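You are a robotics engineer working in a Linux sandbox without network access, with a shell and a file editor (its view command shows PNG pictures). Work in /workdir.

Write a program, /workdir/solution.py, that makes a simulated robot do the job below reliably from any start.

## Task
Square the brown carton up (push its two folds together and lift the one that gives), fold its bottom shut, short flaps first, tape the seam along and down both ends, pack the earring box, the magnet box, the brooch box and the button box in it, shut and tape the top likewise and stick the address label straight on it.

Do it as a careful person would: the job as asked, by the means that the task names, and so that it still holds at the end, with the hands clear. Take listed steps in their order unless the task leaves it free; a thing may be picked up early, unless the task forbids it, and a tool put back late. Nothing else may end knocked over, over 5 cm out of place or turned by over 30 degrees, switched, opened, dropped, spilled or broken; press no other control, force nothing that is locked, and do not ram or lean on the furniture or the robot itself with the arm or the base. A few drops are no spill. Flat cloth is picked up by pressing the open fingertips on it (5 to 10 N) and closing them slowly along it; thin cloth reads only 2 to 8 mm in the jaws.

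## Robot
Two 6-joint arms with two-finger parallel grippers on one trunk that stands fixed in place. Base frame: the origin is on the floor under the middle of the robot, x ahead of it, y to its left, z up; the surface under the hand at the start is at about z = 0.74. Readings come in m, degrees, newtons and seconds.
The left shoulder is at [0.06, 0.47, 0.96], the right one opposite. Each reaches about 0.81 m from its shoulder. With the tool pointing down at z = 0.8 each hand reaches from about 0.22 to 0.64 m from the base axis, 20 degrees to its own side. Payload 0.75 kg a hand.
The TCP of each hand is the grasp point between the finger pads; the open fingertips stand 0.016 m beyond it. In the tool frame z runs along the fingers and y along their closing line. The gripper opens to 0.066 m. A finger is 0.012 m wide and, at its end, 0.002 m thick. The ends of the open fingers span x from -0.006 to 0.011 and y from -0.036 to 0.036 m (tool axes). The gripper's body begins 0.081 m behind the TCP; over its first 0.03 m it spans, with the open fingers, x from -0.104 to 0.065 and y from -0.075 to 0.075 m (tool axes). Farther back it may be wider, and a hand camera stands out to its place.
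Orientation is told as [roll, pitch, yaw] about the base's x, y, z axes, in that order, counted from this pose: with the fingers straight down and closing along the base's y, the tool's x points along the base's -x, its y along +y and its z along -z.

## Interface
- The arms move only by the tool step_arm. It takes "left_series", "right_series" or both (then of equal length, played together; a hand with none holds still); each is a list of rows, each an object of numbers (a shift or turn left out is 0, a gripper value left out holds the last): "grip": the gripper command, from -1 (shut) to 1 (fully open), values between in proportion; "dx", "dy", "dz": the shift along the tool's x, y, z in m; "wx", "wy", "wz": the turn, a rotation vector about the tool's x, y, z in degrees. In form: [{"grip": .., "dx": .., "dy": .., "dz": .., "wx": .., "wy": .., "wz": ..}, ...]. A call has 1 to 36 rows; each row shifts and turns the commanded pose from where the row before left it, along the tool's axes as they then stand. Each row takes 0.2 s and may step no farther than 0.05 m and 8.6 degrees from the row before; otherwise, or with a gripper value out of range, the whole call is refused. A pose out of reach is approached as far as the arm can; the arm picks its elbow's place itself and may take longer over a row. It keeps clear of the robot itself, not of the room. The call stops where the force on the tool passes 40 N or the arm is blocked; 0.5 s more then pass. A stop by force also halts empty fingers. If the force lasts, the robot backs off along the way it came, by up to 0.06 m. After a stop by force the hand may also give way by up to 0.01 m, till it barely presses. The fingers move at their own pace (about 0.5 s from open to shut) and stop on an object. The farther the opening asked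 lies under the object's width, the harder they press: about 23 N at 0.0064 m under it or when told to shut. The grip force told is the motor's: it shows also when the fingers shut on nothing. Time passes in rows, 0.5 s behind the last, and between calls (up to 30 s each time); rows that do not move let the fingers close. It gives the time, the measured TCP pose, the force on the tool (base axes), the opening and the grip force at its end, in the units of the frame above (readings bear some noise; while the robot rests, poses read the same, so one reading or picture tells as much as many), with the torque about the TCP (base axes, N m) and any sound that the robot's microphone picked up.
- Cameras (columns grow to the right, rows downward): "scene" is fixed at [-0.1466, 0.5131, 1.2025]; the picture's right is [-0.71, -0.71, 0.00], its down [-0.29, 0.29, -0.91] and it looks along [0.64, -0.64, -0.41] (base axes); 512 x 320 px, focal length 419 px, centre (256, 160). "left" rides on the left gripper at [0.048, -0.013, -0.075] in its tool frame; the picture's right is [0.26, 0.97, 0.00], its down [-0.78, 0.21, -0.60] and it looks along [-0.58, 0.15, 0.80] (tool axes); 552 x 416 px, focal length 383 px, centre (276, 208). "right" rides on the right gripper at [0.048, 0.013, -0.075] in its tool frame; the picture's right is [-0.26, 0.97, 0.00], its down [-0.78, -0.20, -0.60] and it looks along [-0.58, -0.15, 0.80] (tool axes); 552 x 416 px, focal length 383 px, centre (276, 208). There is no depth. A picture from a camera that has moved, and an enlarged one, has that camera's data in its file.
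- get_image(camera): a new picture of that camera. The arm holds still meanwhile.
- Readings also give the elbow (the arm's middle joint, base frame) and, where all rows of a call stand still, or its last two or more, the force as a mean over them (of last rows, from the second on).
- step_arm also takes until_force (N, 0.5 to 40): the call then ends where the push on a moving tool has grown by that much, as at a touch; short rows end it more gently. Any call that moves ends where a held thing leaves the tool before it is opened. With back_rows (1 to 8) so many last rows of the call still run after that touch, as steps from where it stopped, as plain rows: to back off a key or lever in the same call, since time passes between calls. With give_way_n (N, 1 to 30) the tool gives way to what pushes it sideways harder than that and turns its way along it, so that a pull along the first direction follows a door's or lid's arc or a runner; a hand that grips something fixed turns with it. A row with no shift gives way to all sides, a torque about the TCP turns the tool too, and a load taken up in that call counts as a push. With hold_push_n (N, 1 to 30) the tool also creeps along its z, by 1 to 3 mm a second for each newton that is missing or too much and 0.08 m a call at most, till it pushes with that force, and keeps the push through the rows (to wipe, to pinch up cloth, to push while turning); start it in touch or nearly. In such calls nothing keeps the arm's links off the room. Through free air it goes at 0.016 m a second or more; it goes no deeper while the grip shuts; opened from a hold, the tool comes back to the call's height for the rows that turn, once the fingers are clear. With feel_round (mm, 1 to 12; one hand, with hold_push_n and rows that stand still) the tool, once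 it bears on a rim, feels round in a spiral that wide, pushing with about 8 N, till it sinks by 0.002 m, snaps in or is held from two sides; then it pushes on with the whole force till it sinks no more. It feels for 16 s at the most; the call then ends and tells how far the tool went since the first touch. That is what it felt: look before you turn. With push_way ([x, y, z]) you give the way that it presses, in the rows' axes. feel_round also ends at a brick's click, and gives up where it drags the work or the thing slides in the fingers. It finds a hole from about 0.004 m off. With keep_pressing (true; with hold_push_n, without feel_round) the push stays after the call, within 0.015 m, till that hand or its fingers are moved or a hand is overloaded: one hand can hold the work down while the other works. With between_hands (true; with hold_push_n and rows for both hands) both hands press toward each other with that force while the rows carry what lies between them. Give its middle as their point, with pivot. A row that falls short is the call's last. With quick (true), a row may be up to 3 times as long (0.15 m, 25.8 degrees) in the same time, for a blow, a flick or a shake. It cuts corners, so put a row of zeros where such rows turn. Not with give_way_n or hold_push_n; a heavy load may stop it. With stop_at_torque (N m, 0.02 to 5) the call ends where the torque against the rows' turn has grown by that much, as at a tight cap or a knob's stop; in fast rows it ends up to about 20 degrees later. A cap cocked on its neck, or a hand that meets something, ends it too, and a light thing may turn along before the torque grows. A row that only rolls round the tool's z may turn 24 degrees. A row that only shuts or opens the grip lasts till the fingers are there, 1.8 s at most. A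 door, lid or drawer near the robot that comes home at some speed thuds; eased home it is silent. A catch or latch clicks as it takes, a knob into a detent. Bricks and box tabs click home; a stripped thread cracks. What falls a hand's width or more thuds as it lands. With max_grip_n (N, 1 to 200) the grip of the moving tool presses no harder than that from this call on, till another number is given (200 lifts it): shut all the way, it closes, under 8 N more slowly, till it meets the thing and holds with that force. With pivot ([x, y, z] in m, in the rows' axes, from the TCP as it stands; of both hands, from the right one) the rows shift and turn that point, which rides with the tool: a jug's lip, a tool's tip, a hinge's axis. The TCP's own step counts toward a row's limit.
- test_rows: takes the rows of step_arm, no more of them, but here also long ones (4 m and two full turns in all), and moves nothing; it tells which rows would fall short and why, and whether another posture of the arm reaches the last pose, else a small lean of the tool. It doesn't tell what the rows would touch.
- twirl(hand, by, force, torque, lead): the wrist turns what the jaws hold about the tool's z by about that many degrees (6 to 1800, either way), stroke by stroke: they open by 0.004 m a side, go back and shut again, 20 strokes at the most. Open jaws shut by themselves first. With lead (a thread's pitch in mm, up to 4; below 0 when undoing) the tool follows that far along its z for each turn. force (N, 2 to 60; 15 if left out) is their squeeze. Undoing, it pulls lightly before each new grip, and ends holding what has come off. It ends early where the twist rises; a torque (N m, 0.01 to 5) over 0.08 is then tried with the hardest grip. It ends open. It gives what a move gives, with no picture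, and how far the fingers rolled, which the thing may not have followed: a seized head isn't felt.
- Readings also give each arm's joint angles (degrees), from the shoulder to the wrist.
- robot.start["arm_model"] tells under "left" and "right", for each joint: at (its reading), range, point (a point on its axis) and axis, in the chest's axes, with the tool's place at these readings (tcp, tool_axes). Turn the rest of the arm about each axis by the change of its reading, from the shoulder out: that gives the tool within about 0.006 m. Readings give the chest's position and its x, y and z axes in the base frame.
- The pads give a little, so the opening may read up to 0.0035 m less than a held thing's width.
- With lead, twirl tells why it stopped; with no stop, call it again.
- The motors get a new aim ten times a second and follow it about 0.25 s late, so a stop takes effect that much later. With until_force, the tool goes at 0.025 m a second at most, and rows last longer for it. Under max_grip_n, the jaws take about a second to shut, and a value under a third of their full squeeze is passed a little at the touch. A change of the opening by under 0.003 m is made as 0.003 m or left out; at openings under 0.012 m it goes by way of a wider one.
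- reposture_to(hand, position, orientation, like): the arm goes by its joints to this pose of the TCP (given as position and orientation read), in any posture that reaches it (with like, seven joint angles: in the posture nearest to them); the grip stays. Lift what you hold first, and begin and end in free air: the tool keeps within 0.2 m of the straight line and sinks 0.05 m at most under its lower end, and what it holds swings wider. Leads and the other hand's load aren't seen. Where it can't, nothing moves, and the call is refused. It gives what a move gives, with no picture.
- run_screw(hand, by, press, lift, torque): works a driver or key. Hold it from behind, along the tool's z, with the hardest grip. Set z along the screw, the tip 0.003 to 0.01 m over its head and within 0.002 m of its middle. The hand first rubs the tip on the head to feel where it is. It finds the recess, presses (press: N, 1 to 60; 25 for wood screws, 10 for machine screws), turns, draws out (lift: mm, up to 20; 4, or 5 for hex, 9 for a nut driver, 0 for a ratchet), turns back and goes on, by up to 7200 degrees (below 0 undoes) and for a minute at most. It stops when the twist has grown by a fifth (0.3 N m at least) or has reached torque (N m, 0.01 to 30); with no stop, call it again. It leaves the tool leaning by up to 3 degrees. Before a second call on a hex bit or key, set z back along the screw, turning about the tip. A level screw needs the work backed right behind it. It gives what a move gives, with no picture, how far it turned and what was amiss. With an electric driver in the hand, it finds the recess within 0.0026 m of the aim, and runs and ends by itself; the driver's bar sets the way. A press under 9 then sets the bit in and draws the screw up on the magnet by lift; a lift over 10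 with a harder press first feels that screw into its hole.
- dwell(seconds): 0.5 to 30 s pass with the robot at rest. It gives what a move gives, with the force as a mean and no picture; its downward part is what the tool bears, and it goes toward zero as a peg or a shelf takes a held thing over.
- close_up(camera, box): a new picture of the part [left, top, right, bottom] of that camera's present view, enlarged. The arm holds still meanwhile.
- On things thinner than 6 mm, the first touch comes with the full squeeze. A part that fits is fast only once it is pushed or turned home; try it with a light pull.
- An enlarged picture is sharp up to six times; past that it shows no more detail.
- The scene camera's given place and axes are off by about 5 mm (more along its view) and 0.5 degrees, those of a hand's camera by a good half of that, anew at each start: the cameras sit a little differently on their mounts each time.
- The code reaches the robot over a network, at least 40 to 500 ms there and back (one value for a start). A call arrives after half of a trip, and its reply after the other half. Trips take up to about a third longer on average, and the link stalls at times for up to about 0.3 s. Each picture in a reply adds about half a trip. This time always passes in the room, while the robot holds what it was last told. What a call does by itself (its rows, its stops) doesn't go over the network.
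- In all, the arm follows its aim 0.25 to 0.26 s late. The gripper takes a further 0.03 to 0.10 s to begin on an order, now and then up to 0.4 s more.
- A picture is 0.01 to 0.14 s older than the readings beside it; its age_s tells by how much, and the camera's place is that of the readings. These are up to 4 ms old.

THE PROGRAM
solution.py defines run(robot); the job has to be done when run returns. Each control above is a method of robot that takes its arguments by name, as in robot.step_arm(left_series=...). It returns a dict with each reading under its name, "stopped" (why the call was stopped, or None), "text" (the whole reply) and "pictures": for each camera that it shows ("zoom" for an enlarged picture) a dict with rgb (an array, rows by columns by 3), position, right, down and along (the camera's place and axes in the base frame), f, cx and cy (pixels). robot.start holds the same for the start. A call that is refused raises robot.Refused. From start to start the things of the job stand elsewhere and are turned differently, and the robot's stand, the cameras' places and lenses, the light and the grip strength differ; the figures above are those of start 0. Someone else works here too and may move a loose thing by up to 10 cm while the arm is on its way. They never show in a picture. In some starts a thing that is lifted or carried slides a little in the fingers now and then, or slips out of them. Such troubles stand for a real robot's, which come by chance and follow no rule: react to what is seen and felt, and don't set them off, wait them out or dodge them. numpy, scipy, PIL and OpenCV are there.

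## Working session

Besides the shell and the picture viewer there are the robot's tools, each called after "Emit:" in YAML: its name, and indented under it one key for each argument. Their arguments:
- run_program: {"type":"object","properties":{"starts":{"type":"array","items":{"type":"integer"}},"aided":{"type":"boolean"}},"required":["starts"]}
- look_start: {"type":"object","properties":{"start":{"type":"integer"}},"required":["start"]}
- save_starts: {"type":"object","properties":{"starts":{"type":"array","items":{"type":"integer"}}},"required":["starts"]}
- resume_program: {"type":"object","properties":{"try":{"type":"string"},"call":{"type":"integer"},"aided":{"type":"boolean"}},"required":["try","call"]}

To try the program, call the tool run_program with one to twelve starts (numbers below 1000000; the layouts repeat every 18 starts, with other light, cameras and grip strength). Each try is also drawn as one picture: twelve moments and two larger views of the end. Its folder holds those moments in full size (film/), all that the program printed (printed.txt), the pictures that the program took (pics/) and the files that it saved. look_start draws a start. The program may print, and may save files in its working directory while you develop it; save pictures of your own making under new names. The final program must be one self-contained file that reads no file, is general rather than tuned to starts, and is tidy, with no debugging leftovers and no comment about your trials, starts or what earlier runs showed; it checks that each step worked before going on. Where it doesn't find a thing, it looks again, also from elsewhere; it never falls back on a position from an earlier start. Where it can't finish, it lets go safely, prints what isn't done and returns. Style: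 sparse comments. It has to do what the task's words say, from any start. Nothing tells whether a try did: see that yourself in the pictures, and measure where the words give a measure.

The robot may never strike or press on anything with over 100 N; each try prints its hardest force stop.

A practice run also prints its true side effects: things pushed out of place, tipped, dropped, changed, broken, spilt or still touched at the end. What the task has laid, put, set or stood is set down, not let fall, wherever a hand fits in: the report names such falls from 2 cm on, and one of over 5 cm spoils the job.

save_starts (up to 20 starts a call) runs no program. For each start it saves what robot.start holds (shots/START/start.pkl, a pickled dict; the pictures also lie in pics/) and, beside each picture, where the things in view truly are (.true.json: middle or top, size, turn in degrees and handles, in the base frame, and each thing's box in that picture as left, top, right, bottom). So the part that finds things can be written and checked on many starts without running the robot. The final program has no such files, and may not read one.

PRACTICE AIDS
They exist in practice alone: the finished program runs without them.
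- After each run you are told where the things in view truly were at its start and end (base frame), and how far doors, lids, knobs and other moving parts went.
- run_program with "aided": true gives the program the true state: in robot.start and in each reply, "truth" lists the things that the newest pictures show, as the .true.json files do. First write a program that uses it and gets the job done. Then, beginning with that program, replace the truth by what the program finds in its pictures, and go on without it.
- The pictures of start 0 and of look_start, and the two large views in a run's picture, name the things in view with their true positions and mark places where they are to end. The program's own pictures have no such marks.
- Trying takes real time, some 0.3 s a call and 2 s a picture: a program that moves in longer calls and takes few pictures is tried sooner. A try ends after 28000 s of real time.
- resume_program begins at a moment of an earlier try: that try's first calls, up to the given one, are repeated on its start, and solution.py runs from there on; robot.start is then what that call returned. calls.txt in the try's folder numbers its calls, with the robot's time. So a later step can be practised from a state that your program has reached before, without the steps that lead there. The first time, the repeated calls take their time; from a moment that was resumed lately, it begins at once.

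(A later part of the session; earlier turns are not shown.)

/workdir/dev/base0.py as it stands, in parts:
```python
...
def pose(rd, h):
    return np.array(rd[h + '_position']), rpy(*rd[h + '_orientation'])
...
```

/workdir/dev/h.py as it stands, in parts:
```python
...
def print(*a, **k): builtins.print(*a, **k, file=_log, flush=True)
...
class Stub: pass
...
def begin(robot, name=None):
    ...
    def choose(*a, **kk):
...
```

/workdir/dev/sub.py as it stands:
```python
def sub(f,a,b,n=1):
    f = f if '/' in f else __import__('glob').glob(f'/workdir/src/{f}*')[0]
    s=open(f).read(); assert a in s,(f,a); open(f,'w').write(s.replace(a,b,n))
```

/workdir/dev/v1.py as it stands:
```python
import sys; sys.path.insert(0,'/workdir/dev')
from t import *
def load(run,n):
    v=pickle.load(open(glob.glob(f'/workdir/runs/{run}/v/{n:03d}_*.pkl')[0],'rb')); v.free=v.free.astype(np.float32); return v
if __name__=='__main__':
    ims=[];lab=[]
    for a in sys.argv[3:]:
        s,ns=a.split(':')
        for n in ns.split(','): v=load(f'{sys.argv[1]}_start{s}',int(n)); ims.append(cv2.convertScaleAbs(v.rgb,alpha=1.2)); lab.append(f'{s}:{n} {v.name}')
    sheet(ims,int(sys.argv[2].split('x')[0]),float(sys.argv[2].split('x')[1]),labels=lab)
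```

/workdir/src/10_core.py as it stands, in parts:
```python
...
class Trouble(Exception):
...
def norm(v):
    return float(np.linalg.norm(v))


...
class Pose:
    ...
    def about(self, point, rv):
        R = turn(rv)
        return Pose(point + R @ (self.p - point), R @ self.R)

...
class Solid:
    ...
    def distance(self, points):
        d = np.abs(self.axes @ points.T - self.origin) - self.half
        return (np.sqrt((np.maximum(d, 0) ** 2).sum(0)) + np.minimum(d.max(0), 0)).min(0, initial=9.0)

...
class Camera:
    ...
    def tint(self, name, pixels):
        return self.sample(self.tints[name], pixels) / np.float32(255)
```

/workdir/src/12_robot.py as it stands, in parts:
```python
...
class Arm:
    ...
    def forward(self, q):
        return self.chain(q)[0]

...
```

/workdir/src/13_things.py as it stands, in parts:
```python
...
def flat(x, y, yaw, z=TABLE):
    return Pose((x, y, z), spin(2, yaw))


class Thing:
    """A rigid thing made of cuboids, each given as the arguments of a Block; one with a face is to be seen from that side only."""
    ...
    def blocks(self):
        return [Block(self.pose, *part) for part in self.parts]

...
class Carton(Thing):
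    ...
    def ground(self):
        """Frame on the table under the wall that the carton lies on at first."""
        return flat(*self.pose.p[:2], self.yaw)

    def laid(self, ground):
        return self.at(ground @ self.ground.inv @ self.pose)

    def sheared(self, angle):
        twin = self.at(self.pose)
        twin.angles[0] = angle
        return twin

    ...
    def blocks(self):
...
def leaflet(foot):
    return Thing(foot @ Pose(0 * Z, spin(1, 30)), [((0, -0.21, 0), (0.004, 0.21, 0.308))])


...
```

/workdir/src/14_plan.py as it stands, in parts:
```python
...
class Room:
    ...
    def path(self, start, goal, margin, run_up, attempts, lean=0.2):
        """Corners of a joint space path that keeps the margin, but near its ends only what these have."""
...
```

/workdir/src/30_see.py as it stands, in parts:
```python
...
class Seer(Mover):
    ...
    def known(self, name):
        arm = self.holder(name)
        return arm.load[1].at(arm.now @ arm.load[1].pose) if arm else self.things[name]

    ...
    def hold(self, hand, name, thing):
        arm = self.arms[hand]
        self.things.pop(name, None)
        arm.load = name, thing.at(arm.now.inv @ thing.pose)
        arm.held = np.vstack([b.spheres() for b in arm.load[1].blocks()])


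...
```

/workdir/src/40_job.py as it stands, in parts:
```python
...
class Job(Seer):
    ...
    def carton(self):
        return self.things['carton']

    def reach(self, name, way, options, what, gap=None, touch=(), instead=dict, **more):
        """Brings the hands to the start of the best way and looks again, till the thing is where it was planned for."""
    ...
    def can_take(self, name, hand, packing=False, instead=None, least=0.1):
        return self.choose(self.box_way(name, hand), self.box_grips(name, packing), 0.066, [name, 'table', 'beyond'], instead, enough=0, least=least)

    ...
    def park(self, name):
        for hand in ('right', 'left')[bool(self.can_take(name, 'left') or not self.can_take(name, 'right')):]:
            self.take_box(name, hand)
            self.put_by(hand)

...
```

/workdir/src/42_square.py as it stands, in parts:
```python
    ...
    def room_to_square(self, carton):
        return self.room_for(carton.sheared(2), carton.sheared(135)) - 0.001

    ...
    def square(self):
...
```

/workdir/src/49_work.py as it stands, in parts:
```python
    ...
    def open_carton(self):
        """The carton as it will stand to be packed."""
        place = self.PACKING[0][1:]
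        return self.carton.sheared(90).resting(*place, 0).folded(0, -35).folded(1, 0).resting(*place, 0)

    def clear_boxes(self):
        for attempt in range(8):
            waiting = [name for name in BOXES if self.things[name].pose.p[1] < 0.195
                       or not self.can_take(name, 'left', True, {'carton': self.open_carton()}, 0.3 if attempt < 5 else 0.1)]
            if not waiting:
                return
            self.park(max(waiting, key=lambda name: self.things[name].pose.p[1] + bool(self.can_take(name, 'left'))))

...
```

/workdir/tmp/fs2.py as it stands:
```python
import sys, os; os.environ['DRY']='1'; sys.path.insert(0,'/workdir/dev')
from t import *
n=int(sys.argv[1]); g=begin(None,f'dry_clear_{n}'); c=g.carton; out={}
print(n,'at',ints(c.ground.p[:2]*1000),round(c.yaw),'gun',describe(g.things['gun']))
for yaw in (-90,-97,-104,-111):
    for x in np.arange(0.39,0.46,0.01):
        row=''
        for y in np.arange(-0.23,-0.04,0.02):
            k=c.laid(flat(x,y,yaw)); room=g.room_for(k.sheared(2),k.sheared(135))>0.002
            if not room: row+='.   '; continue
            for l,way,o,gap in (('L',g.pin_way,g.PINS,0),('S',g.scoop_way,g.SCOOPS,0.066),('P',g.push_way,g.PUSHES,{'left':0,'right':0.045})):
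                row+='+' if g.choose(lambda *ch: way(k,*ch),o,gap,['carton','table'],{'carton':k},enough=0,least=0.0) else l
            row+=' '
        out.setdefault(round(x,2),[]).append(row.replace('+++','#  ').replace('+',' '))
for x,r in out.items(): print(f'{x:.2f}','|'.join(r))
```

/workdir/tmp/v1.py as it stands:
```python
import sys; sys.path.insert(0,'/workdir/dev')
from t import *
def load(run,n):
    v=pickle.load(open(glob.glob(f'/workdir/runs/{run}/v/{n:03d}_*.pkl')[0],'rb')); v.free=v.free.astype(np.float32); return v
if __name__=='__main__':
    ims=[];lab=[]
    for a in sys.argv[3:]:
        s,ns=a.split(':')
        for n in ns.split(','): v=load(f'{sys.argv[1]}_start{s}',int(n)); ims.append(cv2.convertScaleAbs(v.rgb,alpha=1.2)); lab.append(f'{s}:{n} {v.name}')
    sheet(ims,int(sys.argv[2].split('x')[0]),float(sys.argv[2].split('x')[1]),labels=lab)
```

```bash
cd /workdir && cat src/13_things.py | sed -n 60,221p; cut -c1-210 runs/086_start43/log.txt | grep -v "box" | sed -n 1,90p
```

```text
        return heading(self.pose.R[:, 0])


class Carton(Thing):
    """The frame has x along the long walls and z toward the bottom; flap angles count inward from straight on."""
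    LONG, WIDE, BOARD, FLAP = 0.21, 0.15, 0.0035, 0.076
    HINGE = 0.048, 0.044
    END, SIDE, LID = LONG / 2 + BOARD, WIDE / 2 + BOARD, HINGE[0] + BOARD

    def __init__(self, pose, shear=2.0):
        super().__init__(pose, None)
        self.angles, self.taped = np.r_[shear, np.zeros(8)], frozenset()

    @property
    def play(self):
        ends = [0.1 if roll in self.taped or self.shear < 8 else 25 if roll == self.roll else 2.5 for roll in (0, -180)]
        return np.r_[12 if self.roll == 90 else 2.5, np.repeat(ends, 4)]

    @staticmethod
    def bent_by(angle):
        """Which blocks move with the angle of that index."""
        return [3 * ((angle - 1) % 4) + 1 + (angle > 4)] if angle else list(range(3, 12))

    @property
    def shear(self):
        return self.angles[0]

    @property
    def roll(self):
        return int(wrap(90 * round(heading(self.pose.R[2, [2, 1]]) / 90)))

    @property
    def upper_index(self):
        """Where the angles of the upper flaps are kept, long and short by turns."""
        return np.arange(4) + (1 if self.pose.R[2, 2] > 0 else 5)

    @property
    def upper(self):
        return self.angles[self.upper_index]

    def long_flap(self, side):
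        """The angle of the upper long flap on that side of the lid's frame."""
        return self.upper[1 + side * int(np.sign(self.pose.R[2, 2]))]

    @property
    def middle(self):
        return Pose(self.pose @ self.corners().mean(0), self.pose.R)

    @property
    def lid(self):
        """Frame on the upper face as it is when shut, x along the seam."""
        return Pose(self.middle.p + self.LID * Z, spin(2, self.yaw))

    def folded(self, first, angle):
        twin = self.at(self.pose)
        twin.angles[self.upper_index[first::2]] = angle
        return twin

    @property
    def ground(self):
        """Frame on the table under the wall that the carton lies on at first."""
        return flat(*self.pose.p[:2], self.yaw)

    def laid(self, ground):
        return self.at(ground @ self.ground.inv @ self.pose)

    def sheared(self, angle):
        twin = self.at(self.pose)
        twin.angles[0] = angle
        return twin

    def resting(self, x, y, yaw, roll):
        twin = self.at(Pose(0 * Z, spin(2, yaw) @ spin(0, roll)))
        low = twin.corner_points()[:, 2].min()
        return twin.at(twin.pose + np.r_[vec(x, y) - twin.middle.p[:2], TABLE - low])

    def corners(self):
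        """Hinge lines counter-clockwise; the first wall is the one that lay on the table."""
        a, b = vec(-self.LONG, -self.WIDE, 0) / 2, vec(self.LONG, -self.WIDE, 0) / 2
        rise = self.WIDE * spin(2, self.shear)[:, 0]
        return np.array([a, b, b + rise, a + rise])

    def blocks(self):
        blocks, corners = [], self.corners()
        for k in range(4):
            a, b = corners[[k, (k + 1) % 4]]
            wall = self.pose @ Pose((a + b) / 2, spin(2, heading(b - a)))
            half, high = norm(b - a) / 2, self.HINGE[k % 2]
            blocks.append(Block(wall, (-half, -self.BOARD, -high), (half, 0, high), 'brown'))
            for end, angle in zip((1, -1), self.angles[1 + k::4]):
                blocks.append(Block(wall @ Pose(end * high * Z, spin(0, -end * angle)),
                                    (self.BOARD - half, -self.BOARD, 0), (half - self.BOARD, 0, end * self.FLAP), 'brown'))
        return blocks


BOXES = {'earring box': (0.052, 0.052, 0.026), 'magnet box': (0.075, 0.05, 0.03),
         'brooch box': (0.062, 0.05, 0.024), 'button box': (0.08, 0.045, 0.028)}
GUN = [((-0.153, -0.028, -0.015), (-0.023, -0.0085, 0.015), 'red'), ((0.085, -0.062, -0.029), (0.153, -0.015, 0.029)),
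       ((-0.037, -0.037, -0.029), (0.08, 0.022, -0.026))
       ] + [((-0.0164, -0.0015, -0.025), (0.0896, 0.0195, 0.025), 'orange', yaw) for yaw in np.arange(0, 180, 22.5)]
ROLLER, ROLLER_RADIUS = vec(0.14, -0.049, 0), 0.0125
GUN_GRIP = Pose((-0.0525, -0.019, -0.0065), spin(1, -53) @ spin(2, 180) @ DOWN)
FEEDER = [((-0.059, -0.05, 0), (0.059, 0.058, 0.074), 'slate'), ((-0.038, -0.0835, 0.075), (0.038, 0.0315, 0.076), 'paper')]


class Box(Thing):
    """The frame lies in the face it stands on, x along that face's longer side."""

    def __init__(self, name, pose, size=None):
        self.name, self.size = name, vec(*size or BOXES[name])
        super().__init__(pose, [(self.size * (-0.5, -0.5, 0), self.size * (0.5, 0.5, 1), name)])

    def tumbles(self):
        a, b, c = BOXES[self.name]
        return [Box(self.name, self.pose, size) for size in ((a, b, c), (a, c, b), (b, c, a))]


class Label(Thing):
    """The frame lies in the middle of the edge that is pinched, x along the label, which droops by its one angle."""
    LONG, WIDE = 0.114, 0.076

    def __init__(self, pose, droop=0.0):
        super().__init__(pose, None)
        self.angles = vec(droop)

    def joints(self):
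        frames = [self.pose]
        for share in (0.68, 0.26, 0.06, 0):
            frames.append(frames[-1] @ Pose(X * self.LONG / 4, spin(1, share * self.angles[0])))
        return frames

    def blocks(self):
        return [Block(frame, (0, -self.WIDE / 2, 0), (self.LONG / 4, self.WIDE / 2, 0.0003), 'white') for frame in self.joints()[:4]]

    def tumbles(self):
        return []

    @property
    def play(self):
        return vec(7 if self.angles[0] > 3 else 0.1)

    @property
    def middle(self):
        return self.joints()[2]

    @property
    def face(self):
        return self.middle.R[:, 2]


def leaflet(foot):
    return Thing(foot @ Pose(0 * Z, spin(1, 30)), [((0, -0.21, 0), (0.004, 0.21, 0.308))])


def fixtures(rig):
    origin = Pose(0 * Z)
    robot = [((-0.4, -0.7, 0), (0.186, 0.7, 0.84)), ((-0.6, -0.3, 0), (-0.05, 0.3, 1.8))]
    robot += [(arm.shoulder - (0.2, half, 0.2), arm.shoulder + (ahead, half, top))
              for arm in rig.arms.values() for ahead, half, top in ((0.06, 0.07, 0.04), (0.115, 0.115, -0.045))]
    beyond = [((0.8, -1, 0), (1.0, 1, 1.6)), ((0.24, 0.38, 0), (1.0, 1, 0.815)), ((0.58, 0.48, 0), (1.0, 1, 1.05))]
    return {'table': Thing(origin, [((0.19, -1, 0), (1.0, 1, TABLE))]), 'robot': Thing(origin, robot),
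            'beyond': Thing(origin, beyond)}
== see 0 0.0 07:40
MARK see_43 call 38 086_start43
== clear 38 60.1 07:43
MARK clear_43 call 177 086_start43
== stand 177 260.8 07:55
   DRAG ['[0]', -0.07, 3.203, 46] from [422,-139] -92.2
#178 slide the carton: [] {r: (37, 40), l: (9, 11)} 0s
   unm #182-184 carton [420,-214,749] yaw -92 roll 90 [3,0,0,0,0,0,0,0,0] d1 a0.85/115 s1.1 err [0,0,1] -0.1  0s
   obs #197-199 carton [427,-215,749] yaw -90 roll 90 [3,0,0,0,0,0,0,0,0] d3 a0.85/119 s1.4 err [0,1,1] -0.1  0s
   NOW [426,-140] -89.7
   DRAG ['[0]', -0.07, 0.708, 46] from [426,-140] -89.7
#200 slide the carton: [] {r: (37, 40), l: (9, 11)} 0s
   unm #203-205 carton [427,-215,749] yaw -90 roll 90 [3,0,0,0,0,0,0,0,0] d0 a0.83/117 s1.1 err [0,1,1] -0.1  0s
   obs #216-218 carton [426,-215,749] yaw -91 roll 90 [3,0,0,0,0,0,0,0,0] d8 a0.83/117 s1.5 err [0,1,1] -0.2  0s
   NOW [427,-140] -90.7
   DRAG ['[0]', -0.07, 1.726, 46] from [427,-140] -90.7
#219 slide the carton: [] {r: (37, 40), l: (9, 11)} 0s
   unm #222-224 carton [426,-215,749] yaw -91 roll 90 [2,0,0,0,0,0,0,0,0] d0 a0.83/114 s1.1 err [0,1,1] -0.2  0s
   obs #235-237 carton [429,-215,750] yaw -90 roll 90 [2,0,0,0,0,0,0,0,0] d4 a0.83/119 s1.4 err [0,0,1] 0.0  0s
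   NOW [428,-140] -89.9
   DRAG ['[0]', -0.07, 0.874, 46] from [428,-140] -89.9
#238 slide the carton: [] {r: (37, 40), l: (8, 11)} 0s
   unm #241-243 carton [429,-215,749] yaw -90 roll 91 [2,0,0,0,0,0,0,0,0] d0 a0.82/115 s1.1 err [0,0,1] 0.0  0s
   obs #254-256 carton [430,-216,749] yaw -90 roll 91 [2,0,0,0,0,0,0,0,0] d5 a0.85/121 s1.4 err [0,1,1] -0.0  0s
   NOW [430,-141] -90.2
   DRAG ['[0]', -0.07, 1.247, 46] from [430,-141] -90.2
#257 slide the carton: [] {r: (36, 40), l: (8, 11)} 0s
   unm #260-262 carton [430,-216,749] yaw -90 roll 91 [2,0,0,0,0,0,0,0,0] d0 a0.85/113 s1.1 err [1,1,1] 0.0  0s
   obs #275-277 carton [431,-216,750] yaw -91 roll 90 [2,0,0,0,0,0,0,0,0] d7 a0.84/118 s1.4 err [0,1,1] -0.0  0s
   NOW [432,-141] -90.6
   DRAG ['[0]', -0.07, 1.589, 46] from [432,-141] -90.6
#278 slide the carton: [] {r: (36, 40), l: (8, 11)} 0s
   unm #281-283 carton [431,-216,750] yaw -91 roll 90 [2,0,0,0,0,0,0,0,0] d0 a0.85/115 s1.1 err [0,1,1] -0.0  0s
   obs #296-298 carton [432,-216,749] yaw -91 roll 91 [2,0,0,0,0,0,0,0,0] d9 a0.84/119 s1.4 err [0,0,1] -0.0  0s
   NOW [433,-141] -90.9
   DRAG ['[0]', -0.07, 1.900, 46] from [433,-141] -90.9
#299 slide the carton: [] {r: (36, 40), l: (8, 11)} 0s
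   unm #302-304 carton [432,-216,749] yaw -91 roll 90 [2,0,0,0,0,0,0,0,0] d0 a0.86/118 s1.1 err [0,0,1] 0.0  0s
   obs #317-319 carton [436,-215,749] yaw -90 roll 90 [3,0,0,0,0,0,0,0,0] d4 a0.85/119 s1.4 err [1,1,1] -0.2  0s
   NOW [435,-140] -89.9
   DRAG ['[0]', -0.07, 0.860, 46] from [435,-140] -89.9
#320 slide the carton: [] {r: (36, 40), l: (8, 11)} 0s
   unm #323-325 carton [435,-215,749] yaw -90 roll 90 [3,0,0,0,0,0,0,0,0] d0 a0.84/118 s1.1 err [0,1,1] -0.2  0s
   obs #336-338 carton [435,-217,750] yaw -91 roll 90 [2,0,0,0,0,0,0,0,0] d9 a0.85/118 s1.4 err [1,1,1] -0.0  0s
   NOW [436,-142] -91.1
   DRAG ['[0]', -0.07, 1.274, 46] from [436,-142] -91.1
#339 slide the carton: [] {r: (36, 40), l: (7, 11)} 0s
   unm #342-344 carton [435,-217,749] yaw -91 roll 90 [2,0,0,0,0,0,0,0,0] d1 a0.87/115 s1.1 err [0,0,1] 0.1  0s
   obs #355-357 carton [437,-217,750] yaw -90 roll 90 [2,0,0,0,0,0,0,0,0] d3 a0.82/120 s1.4 err [0,1,1] -0.0  0s
   NOW [437,-142] -90.2
   DRAG ['[0]', -0.07, 1.245, 46] from [437,-142] -90.2
#358 slide the carton: [] {r: (36, 40), l: (7, 11)} 0s
   unm #361-363 carton [437,-217,750] yaw -90 roll 90 [2,0,0,0,0,0,0,0,0] d0 a0.85/116 s1.1 err [0,1,1] -0.1  0s
   obs #376-378 carton [439,-217,750] yaw -90 roll 91 [3,0,0,0,0,0,0,0,0] d5 a0.83/118 s1.4 err [0,1,1] -0.1  0s
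   NOW [439,-142] -90.4
   DRAG ['[-20,0,0]'] from [439,-142] -90.4
#379 slide the carton: [] {r: (29, 28)} 0s
   unm #381-383 carton [439,-217,750] yaw -90 roll 90 [3,0,0,0,0,0,0,0,0] d0 a0.82/124 s1.8 err [0,1,1] -0.1  0s
   obs #394-396 carton [420,-224,750] yaw -88 roll 90 [2,0,0,0,0,0,0,0,0] d13 a0.90/125 s2.4 err [0,-8,2] 0.3  0s
   NOW [416,-150] -87.6
   DRAG ['[19,75,0]'] from [416,-150] -87.6
#397 slide the carton: [] {r: (23, 18)} 0s
   unm #400-401 carton [420,-224,751] yaw -87 roll 90 [2,0,0,0,0,0,0,0,0] d1 a0.90/89 s1.7 err [0,-8,2] 0.4  0s
   obs #410-414 carton [438,-144,749] yaw -88 roll 91 [2,0,0,0,0,0,0,0,0] d7 a0.87/264 s1.3 err [1,1,1] 0.1  1s
   NOW [435,-69] -88.3
#415 lift a fold: [-0.01, 0, 42] {l: (7, 4), r: (35, 14)} 0s
   unm #418-420 carton [438,-145,748] yaw -88 roll 91 [2,0,0,0,0,0,0,0,0] d2 a0.86/102 s1.1 err [2,0,0] 0.3  0s
   obs #437-439 carton [439,-150,764] yaw -88 roll 91 [13,0,0,0,0,0,1,1,-1] d9 a0.79/115 s2.2 err [0,-7,3] -0.2  0s
#440 push the folds together: [0, 46] {l: (21, 18), r: (36, 29)} 0s
   unm #444-446 carton [439,-150,763] yaw -88 roll 91 [12,-1,0,0,-1,0,1,1,-1] d2 a0.67/131 s1.5 err [1,-7,2] -0.2  0s
   STOP 454 stopped in row 23 (right hand): the force on the tool passed its limit at 40 N (the readings are from after the stop); the commanded pose is now the m
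TROUBLE 454 stand Trouble('a move stopped short: stopped in row 23 (right hand): the force on the tool passed its limit at 40 N (the readings are from after the stop); the commanded pose is now the measured one
      at erect > square > push_folds > move > play
MARK trouble1_43 call 454 086_start43
   path right 0.025 5 ends [-8. 61.]
   obs #458-459 carton [425,-84,822] yaw -93 roll 91 [83,0,0,-1,-1,0,1,-8,-1] d29 a0.91/175 s2.2 err [-1,-1,2] 0.2  0s
== stand 459 672.9 08:17
#460 push the folds together: [0, 46] {r: (37, 35)} 0s
   unm #462-463 carton [425,-83,821] yaw -93 roll 91 [83,1,0,-1,-1,0,0,-9,-1] d2 a0.91/167 s1.3 err [0,0,1] -0.1 [1,0,1,-1,-2,0,0,0,-15] 0s
   STOP 469 stopped in row 4 (right hand): the force on the tool passed its limit at 40 N (the readings are from after the stop); the commanded pose is now the me
TROUBLE 469 stand Trouble('a move stopped short: stopped in row 4 (right hand): the force on the tool passed its limit at 40 N (the readings are from after the stop); the commanded pose is now the measured one'
      at erect > square > push_folds > press > move > play
MARK trouble2_43 call 469 086_start43
   obs #472-473 carton [426,-83,820] yaw -93 roll 91 [83,1,1,-2,-1,0,0,-10,-1] d1 a0.90/165 s2.0 err [-1,0,0] -0.0  0s
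== stand 473 688.2 08:18
#474 push the folds together: [0, 46] {r: (37, 35)} 0s
   unm #476-477 carton [426,-83,820] yaw -93 roll 91 [83,2,0,-2,-1,0,0,-10,-1] d1 a0.92/167 s1.3 err [0,0,1] 0.0 [1,1,2,-1,-3,0,0,0,-15] 0s
   STOP 484 stopped in row 4 (right hand): the force on the tool passed its limit at 40 N (the readings are from after the stop); the commanded pose is now the me
TROUBLE 484 stand Trouble('a move stopped short: stopped in row 4 (right hand): the force on the tool passed its limit at 40 N (the readings are from after the stop); the commanded pose is now the measured one'
      at erect > square > push_folds > press > move > play
```

```bash
cd /workdir && dev/sq 086 43 | tail -32 | cut -c1-200; ls runs/086_start43/v | tail -22 | tr '\n' ' '; sed -n 445,470p runs/086_start43/calls.txt | cut -c1-150; python3 dev/v1.py 086 3x0.9 43:444,445,446,458,459,463
```

```text
#43: T 427,-215,-90,s3; T 426,-215,-91,s3; T 429,-215,-90,s2; T 430,-216,-90,s2; T 431,-216,-91,s2; T 432,-216,-91,s2; T 436,-215,-90,s3; T 435,-217,-91,s2; T 437,-217,-90,s2; T 439,-217,-90,s3; S 420

439_scene.pkl 440_scene.pkl 444_left.pkl 445_right.pkl 446_scene.pkl 458_right.pkl 459_scene.pkl 460_scene.pkl 462_right.pkl 463_scene.pkl 472_right.pkl 473_scene.pkl 474_scene.pkl 476_right.pkl 477_scene.pkl 487_right.pkl 488_scene.pkl 489_scene.pkl 492_right.pkl 493_scene.pkl 502_right.pkl 503_scene.pkl 445 643.9 s get_image
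446 644.1 s close_up
447 645.4 s step_arm
448 646.2 s step_arm
449 647.0 s step_arm
450 648.9 s step_arm
451 653.7 s step_arm
452 655.1 s step_arm
453 657.1 s step_arm
454 662.3 s step_arm
455 663.8 s step_arm
456 668.4 s step_arm
457 672.9 s step_arm
458 673.0 s close_up
459 673.2 s close_up
460 673.5 s get_image
461 676.2 s step_arm
462 676.4 s get_image
463 676.6 s close_up
464 677.8 s step_arm
465 678.6 s step_arm
466 679.4 s step_arm
467 681.5 s step_arm
468 682.7 s step_arm
469 684.3 s step_arm
470 685.8 s step_arm
```

View /workdir/tmp/m.png

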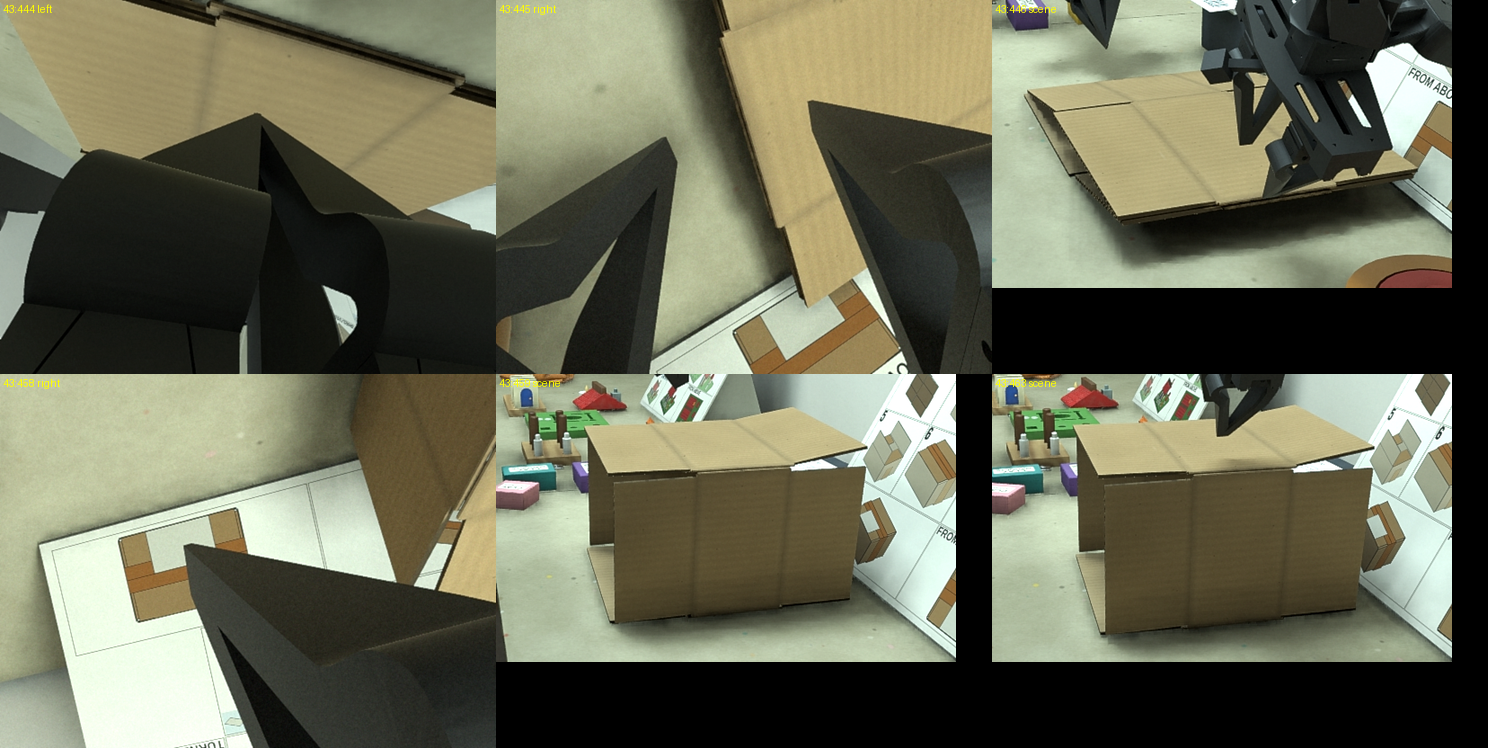

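```bash
cd /workdir && python3 - <<'E'
import numpy as np, sys
sys.path.insert(0,'dev')
from h import *
g = begin(None,'trouble1_43')
A = np.loadtxt('runs/086_start43/lag.txt')
for r in A[(A[:,0]>=447)&(A[:,0]<=500)&(A[:,1]<0)]:
    a=g.right; cmd=a.forward(r[2:8]+a.offset); rd=a.forward(r[8:14]+a.offset)
    print(int(r[0]), np.round(rd@(TIP+0.0225*Y)*1000), 'cmd-read', np.round((cmd.p-rd.p)*1000), 'F', np.round(r[14:17]))
print(g.right.now@(TIP+0.0225*Y), g.right.force)
for n,t in g.things.items(): print(n, np.round(t.pose.p,3), round(t.yaw))
E
ls runs/086_start43/ runs/086_start43/film | tr '\n' ' '; grep -n -i -E "leaflet|feeder|force" runs/086_start43/printed.txt | head; for s in 36 40 45 30 33 34 19 20 32 23; do python3 - $s <<'E'
import numpy as np, sys, re
s=sys.argv[1]
L=open(f'/workdir/runs/086_start{s}/log.txt').read()
A=np.loadtxt(f'/workdir/runs/086_start{s}/lag.txt')
for m in re.finditer(r'#(\d+) push the folds', L):
    n=int(m[1]); R=A[(A[:,0]>n+8)&(A[:,0]<n+18)&(A[:,1]<0)]
    print(s, n, [tuple(np.round(r[14:17]).astype(int).tolist()) for r in R])
E
done
```

```text
447 [ 417. -317.  822.] cmd-read [7. 2. 6.] F [-3. -2. -1.]
448 [ 417. -316.  820.] cmd-read [5. 1. 2.] F [-9. -1.  2.]
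450 [ 416. -307.  789.] cmd-read [ 1.  2. -0.] F [ 0. -1.  4.]
451 [ 415. -136.  900.] cmd-read [2. 4. 3.] F [-4. -5.  3.]
452 [ 414. -136.  899.] cmd-read [ -8.  -4. -19.] F [ 6.  3. 18.]
455 [416. -83. 902.] cmd-read [-1.  2. 15.] F [ 6.  4. -4.]
457 [ 305. -340. 1009.] cmd-read [-1.  1.  0.] F [6. 5. 1.]
461 [ 400. -155.  950.] cmd-read [ 1.  3. -4.] F [-8. -4.  0.]
464 [ 401. -154.  950.] cmd-read [-1.  4. -5.] F [-8. -6.  1.]
465 [ 398. -152.  943.] cmd-read [-3.  4. -6.] F [-6. -5. -0.]
466 [ 398. -152.  940.] cmd-read [-3.  4. -6.] F [-7. -5. -1.]
467 [ 397. -139.  923.] cmd-read [ -5. -11. -38.] F [-3. -1. 34.]
468 [ 398. -121.  923.] cmd-read [ -2.  -7. -32.] F [-12.  -6.  21.]
470 [ 394. -134.  957.] cmd-read [ 1.  1. 13.] F [ 0.  1. -7.]
471 [ 304. -339. 1007.] cmd-read [-1.  0.  2.] F [7. 4. 3.]
475 [ 399. -152.  949.] cmd-read [ 3.  2. -4.] F [-9. -4.  0.]
478 [ 399. -152.  949.] cmd-read [ 2.  2. -4.] F [-9. -4.  0.]
479 [ 399. -153.  941.] cmd-read [-2.  0. -8.] F [1. 0. 5.]
480 [ 397. -152.  938.] cmd-read [-2.  2. -6.] F [ 2. -0.  4.]
481 [ 397. -152.  939.] cmd-read [ 0.  3. -2.] F [-9. -5. -0.]
482 [ 398. -140.  923.] cmd-read [ -4. -10. -35.] F [-4.  0. 33.]
483 [ 399. -120.  922.] cmd-read [ -1.  -7. -28.] F [-10.  -5.  21.]
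485 [ 398. -133.  957.] cmd-read [ 2.  0. 15.] F [ 0.  1. -7.]
486 [ 304. -338. 1007.] cmd-read [-1. -0.  2.] F [8. 6. 3.]
490 [ 303. -339. 1007.] cmd-read [-1. -0.  2.] F [6. 5. 3.]
491 [ 400. -154.  948.] cmd-read [ 2.  4. -2.] F [-8. -4. -1.]
494 [ 402. -154.  948.] cmd-read [ 1.  4. -2.] F [-6. -4.  1.]
495 [ 399. -152.  942.] cmd-read [-4.  3. -7.] F [0. 0. 3.]
496 [ 398. -152.  940.] cmd-read [-3.  2. -7.] F [ 1. -1.  4.]
497 [ 397. -138.  923.] cmd-read [ -4. -11. -36.] F [-2.  1. 33.]
498 [ 399. -119.  922.] cmd-read [ -1.  -7. -29.] F [-12.  -4.  19.]
500 [ 396. -131.  957.] cmd-read [ 2.  1. 16.] F [ 1.  1. -7.]
[ 0.4122 -0.0646  0.8616] [-0.1 -0.7  2.8]
table [0. 0. 0.] 0
robot [0. 0. 0.] 0
beyond [0. 0. 0.] 0
leaflet [ 0.568 -0.215  0.74 ] -1
feeder [0.608 0.085 0.743] -87
gun [ 0.423 -0.509  0.773] -1
carton [ 0.436 -0.076  0.822] -88
magnet box [0.267 0.327 0.74 ] -179
button box [0.359 0.314 0.741] 90
brooch box [0.447 0.312 0.742] 91
earring box [0.239 0.249 0.74 ] -120
runs/086_start43/: calls.txt film film.png lag.txt log.txt pics printed.txt solution.py v  runs/086_start43/film: 00_0s.png 01_41s.png 02_94s.png 03_129s.png 04_168s.png 05_230s.png 06_326s.png 07_443s.png 08_550s.png 09_594s.png 10_674s.png 11_721s.png 36 226 [(0, -1, 4), (-8, -7, 3), (4, 2, 19), (-8, -10, 13), (-2, 0, -6)]
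40 195 [(2, -1, 5), (-9, -7, 2), (6, -2, 17), (-9, -8, 11), (1, 1, -7)]
45 220 [(-3, 0, 2), (-1, -2, 5), (-9, -9, 7), (5, -3, 22), (-12, -11, 18), (0, 0, -8)]
30 213 [(-10, -7, 4), (7, 2, 18), (-8, -11, 12), (3, 2, -4)]
33 104 [(-2, -1, 4), (-10, -8, 2), (10, 4, 19), (-12, -13, 11), (-2, 0, -7)]
34 189 [(-5, 0, -2), (-7, -2, 5), (-9, -6, 2), (7, 5, 19), (-9, -11, 14)]
19 171 [(10, 2, -6), (-7, -2, 5), (-10, -13, 2), (3, 0, 17), (-10, -12, 11), (0, 1, -7)]
20 162 [(2, -2, 4), (-10, -6, 4), (4, -1, 19), (-10, -11, 15), (0, 1, -8)]
32 220 [(-1, 0, 4), (-6, -4, 3), (10, 2, 21), (-8, -9, 13), (0, 0, -7)]
23 220 [(3, -1, 4), (-12, -14, 3), (2, -7, 22), (-10, -12, 13), (-1, 0, -7)]
```

```bash
cd /workdir && sed -n 1,58p src/13_things.py; cat > tmp/c2.py <<'E'
import sys; sys.path.insert(0,'dev')
from h import *
g = begin(None, 'clear_43')
f = g.things['feeder']; g.things['x'] = Thing(f.pose, [((-0.038,-0.0835,0.06),(0.038,0,0.076))])
c = g.carton; print(c.ground.p, c.yaw)
def score(c):
    out = [g.room_to_square(c)*1000]
    low = {'carton': c.sheared(2)}
    for way, options, gap in [(g.pin_way, g.PINS, 0.0), (g.scoop_way, g.SCOOPS, 0.066), (g.push_way, g.PUSHES, {'left': 0, 'right': 0.045})]:
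        s = 0
        for least in (0, .07, .14, .28):
            if g.choose(lambda *ch: way(c, *ch), options, gap, ['carton', 'table'], low, enough=0, least=least): s += 1
            else: break
        out.append(s)
    return '%3.0f:%d%d%d' % tuple(out)
for yaw in (-97, -93, -89, -85):
    print('yaw', yaw)
    for x in (0.415, 0.425, 0.432, 0.439):
        print(x, ' '.join(score(c.laid(flat(x, y, yaw))) for y in np.arange(-0.195, -0.05, 0.015)))
E
python3 tmp/c2.py
```

```text
# ---------------------------------------------------------------- the things

def flat(x, y, yaw, z=TABLE):
    return Pose((x, y, z), spin(2, yaw))


class Thing:
    """A rigid thing made of cuboids, each given as the arguments of a Block; one with a face is to be seen from that side only."""
    face = None

    def __init__(self, pose, parts):
        self.pose, self.parts, self.angles, self.outlines = pose, parts, np.zeros(0), {}

    def blocks(self):
        return [Block(self.pose, *part) for part in self.parts]

    def corner_points(self):
        return np.vstack([b.pose @ (CUBE * b.half) for b in self.blocks()])

    def outline(self):
        """Points all over the thing; twins of the same shape share them."""
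        shape = self.angles.round().tobytes()
        if shape not in self.outlines:
            self.outlines[shape] = self.pose.inv @ np.vstack([b.points(0.035) for b in self.blocks()])
        return self.pose @ self.outlines[shape]

    def at(self, pose):
        twin = copy.copy(self)
        twin.pose, twin.angles = pose, self.angles.copy()
        return twin

    def changed(self, step, frame=None):
        """The twin that is shifted, turned and bent by the step, about its middle or in the given frame."""
        frame = frame or Pose(self.middle.p)
        twin = self.at(self.pose.about(frame.p, frame.R @ step[3:6]) + frame.R @ step[:3])
        twin.angles += step[6:]
        return twin

    def faces(self, eye):
        return self.face is None or unit(eye - self.middle.p) @ self.face > 0.3

    def tumbles(self):
        """The thing tipped over onto its other sides."""
        twins = [self.at(self.pose.about(self.middle.p, self.pose.R @ rv)) for rv in (90 * X, 90 * Y, -90 * X, 180 * X)]
        return [twin.at(twin.pose + Z * (TABLE - twin.corner_points()[:, 2].min())) for twin in twins]

    @property
    def play(self):
        """How far each angle may be from what is expected."""
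        return self.angles

    @property
    def middle(self):
        return self.pose

    @property
[ 0.4224 -0.1391  0.74  ] -92.20349380935309
yaw -97
0.415  -7:004   8:024  18:034  12:044   7:044   4:044  -5:044  -8:044  -8:044  -8:044
0.425  -4:004   8:024   9:034   9:044   5:044  -6:044  -8:044  -8:044  -8:044  -8:044
0.432  -5:304   3:224   3:234   3:344   3:344  -9:344  -9:344 -11:344 -12:344 -12:344
0.439  -6:403  -2:424  -3:424  -3:424  -3:434  -9:444  -9:444 -18:444 -19:444 -19:444
yaw -93
0.415  -3:004  10:024  20:024  14:024  10:034   0:044  -8:044  -8:044  -8:044  -8:044
0.425  -5:001  10:002  14:003  12:004   6:004  -2:024  -8:044  -8:044  -8:044  -8:044
0.432  -5:100   8:100   8:101   8:103  -1:204  -2:204  -8:244  -8:244  -8:244  -8:244
0.439  -4:300   2:300   2:300   2:301  -5:304  -9:404  -9:424  -9:444  -9:444 -10:444
yaw -89
0.415  -2:000  13:000  19:000  10:001   6:004  -8:004  -8:024  -8:044  -8:044  -8:044
0.425  -1:000  13:000  16:000  10:000   6:003  -8:004  -8:004  -8:044  -8:044  -8:044
0.432  -3:000   9:000   9:000  10:000   6:001  -8:104  -8:104  -8:134  -8:144  -8:144
0.439  -3:200   3:200   3:300   4:300   3:300  -8:304  -8:404  -8:424  -8:444  -8:444
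yaw -85
0.415  -1:000  10:000  10:000  10:000   5:000   4:004   3:004   2:034   2:044   1:044
0.425  -1:000   2:000   2:000   2:000  -2:000  -6:003  -7:004  -8:014  -8:044  -1:044
0.432  -2:000  -3:000  -3:000  -3:000  -3:000  -8:002  -8:104  -8:114  -8:144  -3:144
0.439  -3:100  -3:000  -3:200  -3:200  -3:200  -8:302  -8:304  -8:314  -8:444  -2:444
```

```bash
cd /workdir && cat > tmp/e2.py <<'E'
from sub import sub
sub('12', "finger, finger * [1, -1, 1, 1], self.held])", "finger, finger * [1, -1, 1, 1], self.held[:None if gap is None else 0]])")
sub('12', '''17 for wrist and palm, then the fingers and what they hold."""''', '''17 for wrist and palm, then the fingers and, with no gap given, their load."""''')
sub('40', '''        others = Solid([b for other, t in self.things.items() if other not in (name, 'table') for b in t.blocks()])
''', '''        """The leaflet gives way a little, and the thin label on the feeder must not be cut across."""
        things = self.things | {'leaflet': leaflet(self.leaflet_foot + 0.003 * X),
                                'overhang': Thing(self.things['feeder'].pose, [((-0.038, -0.0835, 0.055), (0.038, 0, 0.076))])}
        others = Solid([b for other, t in things.items() if other not in (name, 'table') for b in t.blocks()])
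''')
sub('40', "leaflet(self.leaflet_foot + 0.003 * X)", "self.things['leaflet'].at(self.things['leaflet'].pose + 0.003 * X)")
sub('40', '''    def box_way(self, name, hand):
        def way(turned, askew, tilt, sway, off):
            box = self.things[name]
''', '''    @staticmethod
    def box_way(get_box, hand):
        def way(turned, askew, tilt, sway, off):
            box = get_box()
''')
sub('40', '''    def box_grips(self, name, packing=False):
        length = self.things[name].size[0]
''', '''    @staticmethod
    def box_grips(box, packing=False):
        length = box.size[0]
''')
sub('40', '''    def can_take(self, name, hand, packing=False, instead=None, least=0.1):
        return self.choose(self.box_way(name, hand), self.box_grips(name, packing), 0.066, [name, 'table', 'beyond'], instead, enough=0, least=least)

    def take_box(self, name, hand, packing=False):
        way = self.box_way(name, hand)
        for attempt in range(4):
            grip = self.reach(name, way, self.box_grips(name, packing), f'pick''', '''    def can_take(self, box, hand, packing=False, least=0.1):
        instead = {box.name: box} | ({'carton': self.open_carton()} if packing else {})
        return self.choose(self.box_way(lambda: box, hand), self.box_grips(box, packing), 0.066, [box.name, 'table', 'beyond'], instead,
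                           enough=0, least=least)

    def take_box(self, name, hand, packing=False):
        way = self.box_way(lambda: self.things[name], hand)
        for attempt in range(4):
            grip = self.reach(name, way, self.box_grips(self.things[name], packing), f'pick''')
sub('40', "self.hold(hand, name, box.at(box.pose.about(on.p, grip[1] * Z)))", "self.hold(hand, name, box)")
sub('40', '''with room for fingers at it and its neighbours."""''', '''if possible so that the left hand can take it up well."""''')
sub('40', '''        def way(x, y, yaw):
            place = flat(x, y, yaw)
            points = place @ outline
            if points[:, 0].min() > self.edge and points[:, 1].max() < 0.355 and solid.distance(points).min() > 0.008:
                return {hand: [place @ grip + Z * up for up in (0.05, 0.0005)]}

        options = [(cost + 0.03 * (yaw % 90 > 0) + 0.2 * (norm(self.known(name).pose.p[:2] - (x, y)) < 0.02), x, y, yaw)
                   for cost, x, y in places for yaw in range(0, 360, 30)]
''', '''        def way(x, y, yaw, ready):
            place = flat(x, y, yaw)
            points, poses = place @ outline, [place @ grip + Z * up for up in (0.05, 0.0005)]
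            if (points[:, 0].min() > self.edge and points[:, 1].max() < 0.355 and solid.distance(points).min() > 0.008
                    and (not ready or self.can_take(box.at(place), 'left', hand == 'left', 0.35))):
                return {hand: poses}

        options = [(cost + 0.03 * (yaw % 90 > 0) + 0.2 * (norm(self.known(name).pose.p[:2] - (x, y)) < 0.02) + 0.4 * (not ready), x, y, yaw, ready)
                   for cost, x, y in places for yaw, ready in product(range(0, 360, 30), (True, False))]
''')
sub('40', '''        for hand in ('right', 'left')[bool(self.can_take(name, 'left') or not self.can_take(name, 'right')):]:''',
 '''        box = self.things[name]
        for hand in ('right', 'left')[bool(self.can_take(box, 'left') or not self.can_take(box, 'right')):]:''')
sub('40', "if not self.can_take(name, 'left', packing=True):", "if not self.can_take(self.things[name], 'left', packing=True):")
sub('49', '''        place = self.PACKING[0][1:]
''', '''        place = self.PACKING[0][1:]
        if self.carton.roll == -180:
            return self.carton
''')
sub('49', '''        for attempt in range(8):
            waiting = [name for name in BOXES if self.things[name].pose.p[1] < 0.195
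                       or not self.can_take(name, 'left', True, {'carton': self.open_carton()}, 0.3 if attempt < 5 else 0.1)]
            if not waiting:
                return
            self.park(max(waiting, key=lambda name: self.things[name].pose.p[1] + bool(self.can_take(name, 'left'))))
''', '''        moves = dict.fromkeys(BOXES, 0)
        for attempt in range(10):
            waiting = [box for box in map(self.things.get, BOXES) if box.pose.p[1] < 0.195
                       or moves[box.name] < 2 and not self.can_take(box, 'left', True, 0.3 - 0.2 * moves[box.name])]
            if not waiting:
                return
            name = max(waiting, key=lambda box: box.pose.p[1] + bool(self.can_take(box, 'left')) - 0.4 * moves[box.name]).name
            moves[name] += 1
            self.park(name)
        raise Trouble('the boxes stay in the way')
''')
sub('49', '''        if self.carton.roll == 90:
            self.square()''', '''        if min(self.things[name].pose.p[1] for name in BOXES) < 0.19:
            self.clear_boxes()
        if self.carton.roll == 90:
            self.square()''')
sub('42', '''            return {'right': [inner(first, -0.045), inner(first, 0.002)] + over}''',
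 '''            return {'right': [inner(first, deep) + 0.02 * ground.R[:, 0] for deep in (-0.045, -0.002)] + over}''')
sub('42', '''            chosen = angle and self.choose''', '''            chosen = abs(angle) > 2 * (norm(shift) > 0.004) and self.choose''')
sub('45', '''(view.tint('brown', pixels) > 0.3)''', '''(sum(view.tint(colour, pixels) for colour in ('brown', 'orange', 'red')) > 0.3)''')
E
PYTHONPATH=dev python3 tmp/e2.py; grep -n "can_take\|box_way\|box_grips" -r dev tmp/fs2.py src | grep -v "^src/4[09]" | cut -c1-150; cat dev/all; sed -n 1,80p src/25_fit.py
```

```text
#!/usr/bin/env python3
# all [-v] layouts... : dry run of the whole job
import sys, os; os.environ['DRY']='1'; os.environ['OMP_NUM_THREADS']='1'; os.environ['OPENBLAS_NUM_THREADS']='1'; sys.path.insert(0,'/workdir/dev')
from t import *
import io, contextlib, traceback
from multiprocessing import Pool
a=sys.argv[1:]; last_='label'
first_='clear'
if a and a[0][0].isalpha(): last_=a.pop(0)
if a and a[0][0].isalpha(): first_,last_=last_,a.pop(0)
def one(n):
    out=io.StringIO(); t0=time.time()
    with contextlib.redirect_stdout(out):
        os.environ['LAYOUT']=str(n)+'f'*('FAULT' in os.environ); g=begin(None,f'see_{n}'); names=NAMES
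        if first_!='clear':
            ck=f'dry_{names[names.index(first_)-1]}_{n}'
            if not os.path.exists(f'/workdir/ck/{ck}.pkl'): return f'{n}: no checkpoint'
            g=begin(None,ck)
        try:
            if 'FAULT' in os.environ:
                rng=np.random.default_rng(int(os.environ['FAULT'])*100+n); at=sorted(rng.integers(g.n+3,400,size=3).tolist()); play=Rig.play
                def faulty(s,tracks,**k):
                    if at and s.n>=at[0]:
                        at.pop(0); cut=int(rng.integers(1,len(next(iter(tracks.values())))+1)); play(s,{h:t[:cut] for h,t in tracks.items()},**k)
                        for h in tracks:
                            if s.arms[h].load and s.arms[h].load[0] in BOXES and rng.random()<0.3: s.arms[h].gap=0.0; builtins.print('SLIP')
                        raise Trouble('injected')
                    return play(s,tracks,**k)
                Rig.play=faulty
                try: whole(g,first_)
                finally: Rig.play=play
                L=out.getvalue().split('\n'); T=[l[8:70]+' @'+L[i+1][9:].replace(' > move > play','').replace(' > travel','').replace(' > enter','')[:60] for i,l in enumerate(L) if l.startswith('TROUBLE') and 'injected' not in l]
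                end='ok' if 'UNDONE []' in out.getvalue() and not T else ('done' if 'UNDONE []' in out.getvalue() else 'UNDONE')+''.join('\n    '+t for t in T[:3])
            else: steps(g,first_,last_); end='ok'
        except Trouble as e: end=str(e)
        except Exception: end=traceback.format_exc().strip().split('\n')[-1][:120]; builtins.print(traceback.format_exc())
    s=out.getvalue(); open(f'/workdir/tmp/dry_{n}.txt','w').write(s)
    L=s.split('\n'); step=[l for l in L if l.startswith('==')][-1]
    return f'{n}: {step} {end} ({time.time()-t0:.0f}s)'+''.join('\n     '+l[:210] for l in [l for l in L if 'WHY' in l][-int(os.environ.get('W',1)):] if end!='ok')
with Pool(2) as p:
    for r in p.imap(one,[int(x) for x in a] or range(18)): builtins.print(r,flush=True)


# ---------------------------------------------------------------- fitting models to pictures

# Logarithms of red and blue over green, and the range of brightness, all against the table's.
TINTS = [('table', 0, 0, -1.3, 0.7), ('grey', -0.02, 0.1, -0.7, 9), ('black', -0.02, 0.06, -9, -1.0),
         ('slate', -0.11, 0.17, -9, -0.5), ('paper', 0.03, 0.17, 0.1, 9), ('brown', 0.13, -0.16, -9, 9),
         ('brown', 0.2, -0.27, -9, 9), ('orange', 0.33, -0.55, -9, 9), ('red', 0.9, 0.03, -9, 9),
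         ('earring box', 0.28, 0.22, -9, 9), ('earring box', 0.38, 0.13, -9, 9), ('magnet box', -0.7, 0.1, -9, 9),
         ('magnet box', -1.1, 0.14, -9, 9), ('brooch box', 0.11, -0.75, -9, 9), ('brooch box', 0.14, -1.05, -9, 9),
         ('button box', 0.23, 0.63, -9, 9)]


def chroma(view):
    r, g, b = np.moveaxis(np.log(cv2.GaussianBlur(view.rgb.astype(np.float32), (0, 0), 0.8) + 4), 2, 0)
    return np.dstack([r - g, b - g, g])


def table_colour(views):
    """The commonest colour on the table, unless that is the carton's."""
    spots = np.array(list(product(np.arange(0.31, 0.57, 0.008), np.arange(-0.6, 0.35, 0.008), [TABLE])))
    seen = np.vstack([v.sample(chroma(v), v.project(spots[v.shows(spots)])) for v in views if v.shows(spots).any()])
    seen = seen[seen[:, 2] > np.percentile(seen[:, 2], 90) - 0.8]
    counts = np.sqrt(ndimage.gaussian_filter(np.histogram2d(seen[:, 0], seen[:, 1], 120, [(-0.6, 0.6)] * 2)[0], 1.5))
    peak = np.unravel_index((counts + 0.7 * np.roll(counts, (-13, 16), (0, 1))).argmax(), counts.shape)
    return np.median(seen[np.linalg.norm(seen[:, :2] - (vec(*peak) * 0.01 - 0.595), axis=1) < 0.05], 0)


def classify(view, table):
    """Gives the view a map for each tint, of how surely each pixel has it."""
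    a, b, light = np.moveaxis(chroma(view) - table.astype(np.float32), 2, 0)
    plain = light[(np.hypot(a, b) < 0.035) & (light > -0.8)]
    blur = 0.04 + 2 * np.exp(-light - np.float32(table[2]))
    light = light - (np.median(plain) if len(plain) > 2000 else 0)
    likely = [np.exp(-(np.hypot(a - ta, b - tb) + 0.25 * np.abs(light - np.clip(light, low, high))) / blur * 3)
              for _, ta, tb, low, high in TINTS]
    total, maps = sum(likely) + np.exp(-0.9 / blur), {}
    for (name, *_), share in zip(TINTS, likely):
        maps[name] = maps.get(name, 0) + share / total
    maps.update(brown=maps['brown'] + maps['orange'], orange=0.6 * maps['brown'] + maps['orange'] + maps['red'],
                white=maps['paper'] + maps['grey'])
    view.tints = {name: cv2.convertScaleAbs(share, alpha=255) for name, share in maps.items()}
    return view


def likely_places(thing, views, centre, radius, yaws, count):
    """Twins of the thing, shifted and turned on the level, that lie best within its colours in all views."""
    blocks, cell = [b for b in thing.blocks() if b.tint], 0.008
    spacing = max(0.015, np.ptp(thing.corner_points(), axis=0).max() / 8)
    reach = np.linalg.norm(thing.corner_points() - thing.middle.p, axis=1).max() + cell
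    ticks = [np.arange(c - r - reach, c + r + reach, cell) for c, r in zip(centre, np.broadcast_to(radius, 2))]
    first = int(reach / cell)
    score = np.zeros((len(yaws), len(ticks[0]) - 2 * first, len(ticks[1]) - 2 * first))
    for tint in {b.tint for b in blocks}:
        points = np.vstack([b.pose.p + 0.8 * (b.points(spacing) - b.pose.p) for b in blocks if b.tint == tint])
        layers, layer = np.unique(np.round(points[:, 2] / 0.012), return_inverse=True)
        grid = np.stack(np.meshgrid(*ticks, layers * 0.012, indexing='ij'), -1)
        votes = sum(v.shows(grid) * (v.tint(tint, at) - v.tint('table', at) - 0.5 * v.tint('grey', at))
                    for v in views for at in [v.project(grid)])
        votes = np.tanh(votes / max(len(views) / 3, 1.5)) / len(points)
        for total, yaw in zip(score, yaws):
            offsets = np.round((points - thing.middle.p) @ spin(2, yaw).T / cell).astype(int) + first
            for (i, j, _), k in zip(offsets, layer):
                total += votes[i:i + total.shape[0], j:j + total.shape[1], k]
    peaks = np.argwhere(score == ndimage.maximum_filter(score, (3, 5, 5), mode='nearest'))
    return [thing.changed(np.r_[vec(ticks[0][i + first], ticks[1][j + first]) - thing.middle.p[:2], 0, 0, 0, yaws[k], 0 * thing.angles])
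            for k, i, j in peaks[np.argsort(-score[tuple(peaks.T)])[:count]]]


class Fit:
    """Draws the outline of a thing onto the edges in the views; spread is how far each freedom may be off."""
    LINE = np.arange(-18, 19)

    def __init__(self, thing, views, others, spread, frame=None, reach=0.024):
        self.thing, self.views, self.others, self.spread, self.frame = thing, views, others, np.asarray(spread, float), frame
        self.moved = np.zeros(len(self.spread))
        blocks, rim = thing.blocks(), []
        spacing = np.clip(np.ptp(thing.corner_points(), axis=0).max() / 22, 0.007, 0.013)
        for (k, block), a, s, t in product(enumerate(blocks), range(3), (-1, 1), (-1, 1)):
            along, u, v = np.roll(np.eye(3), -a, 0) * [[1], [s], [t]]
```

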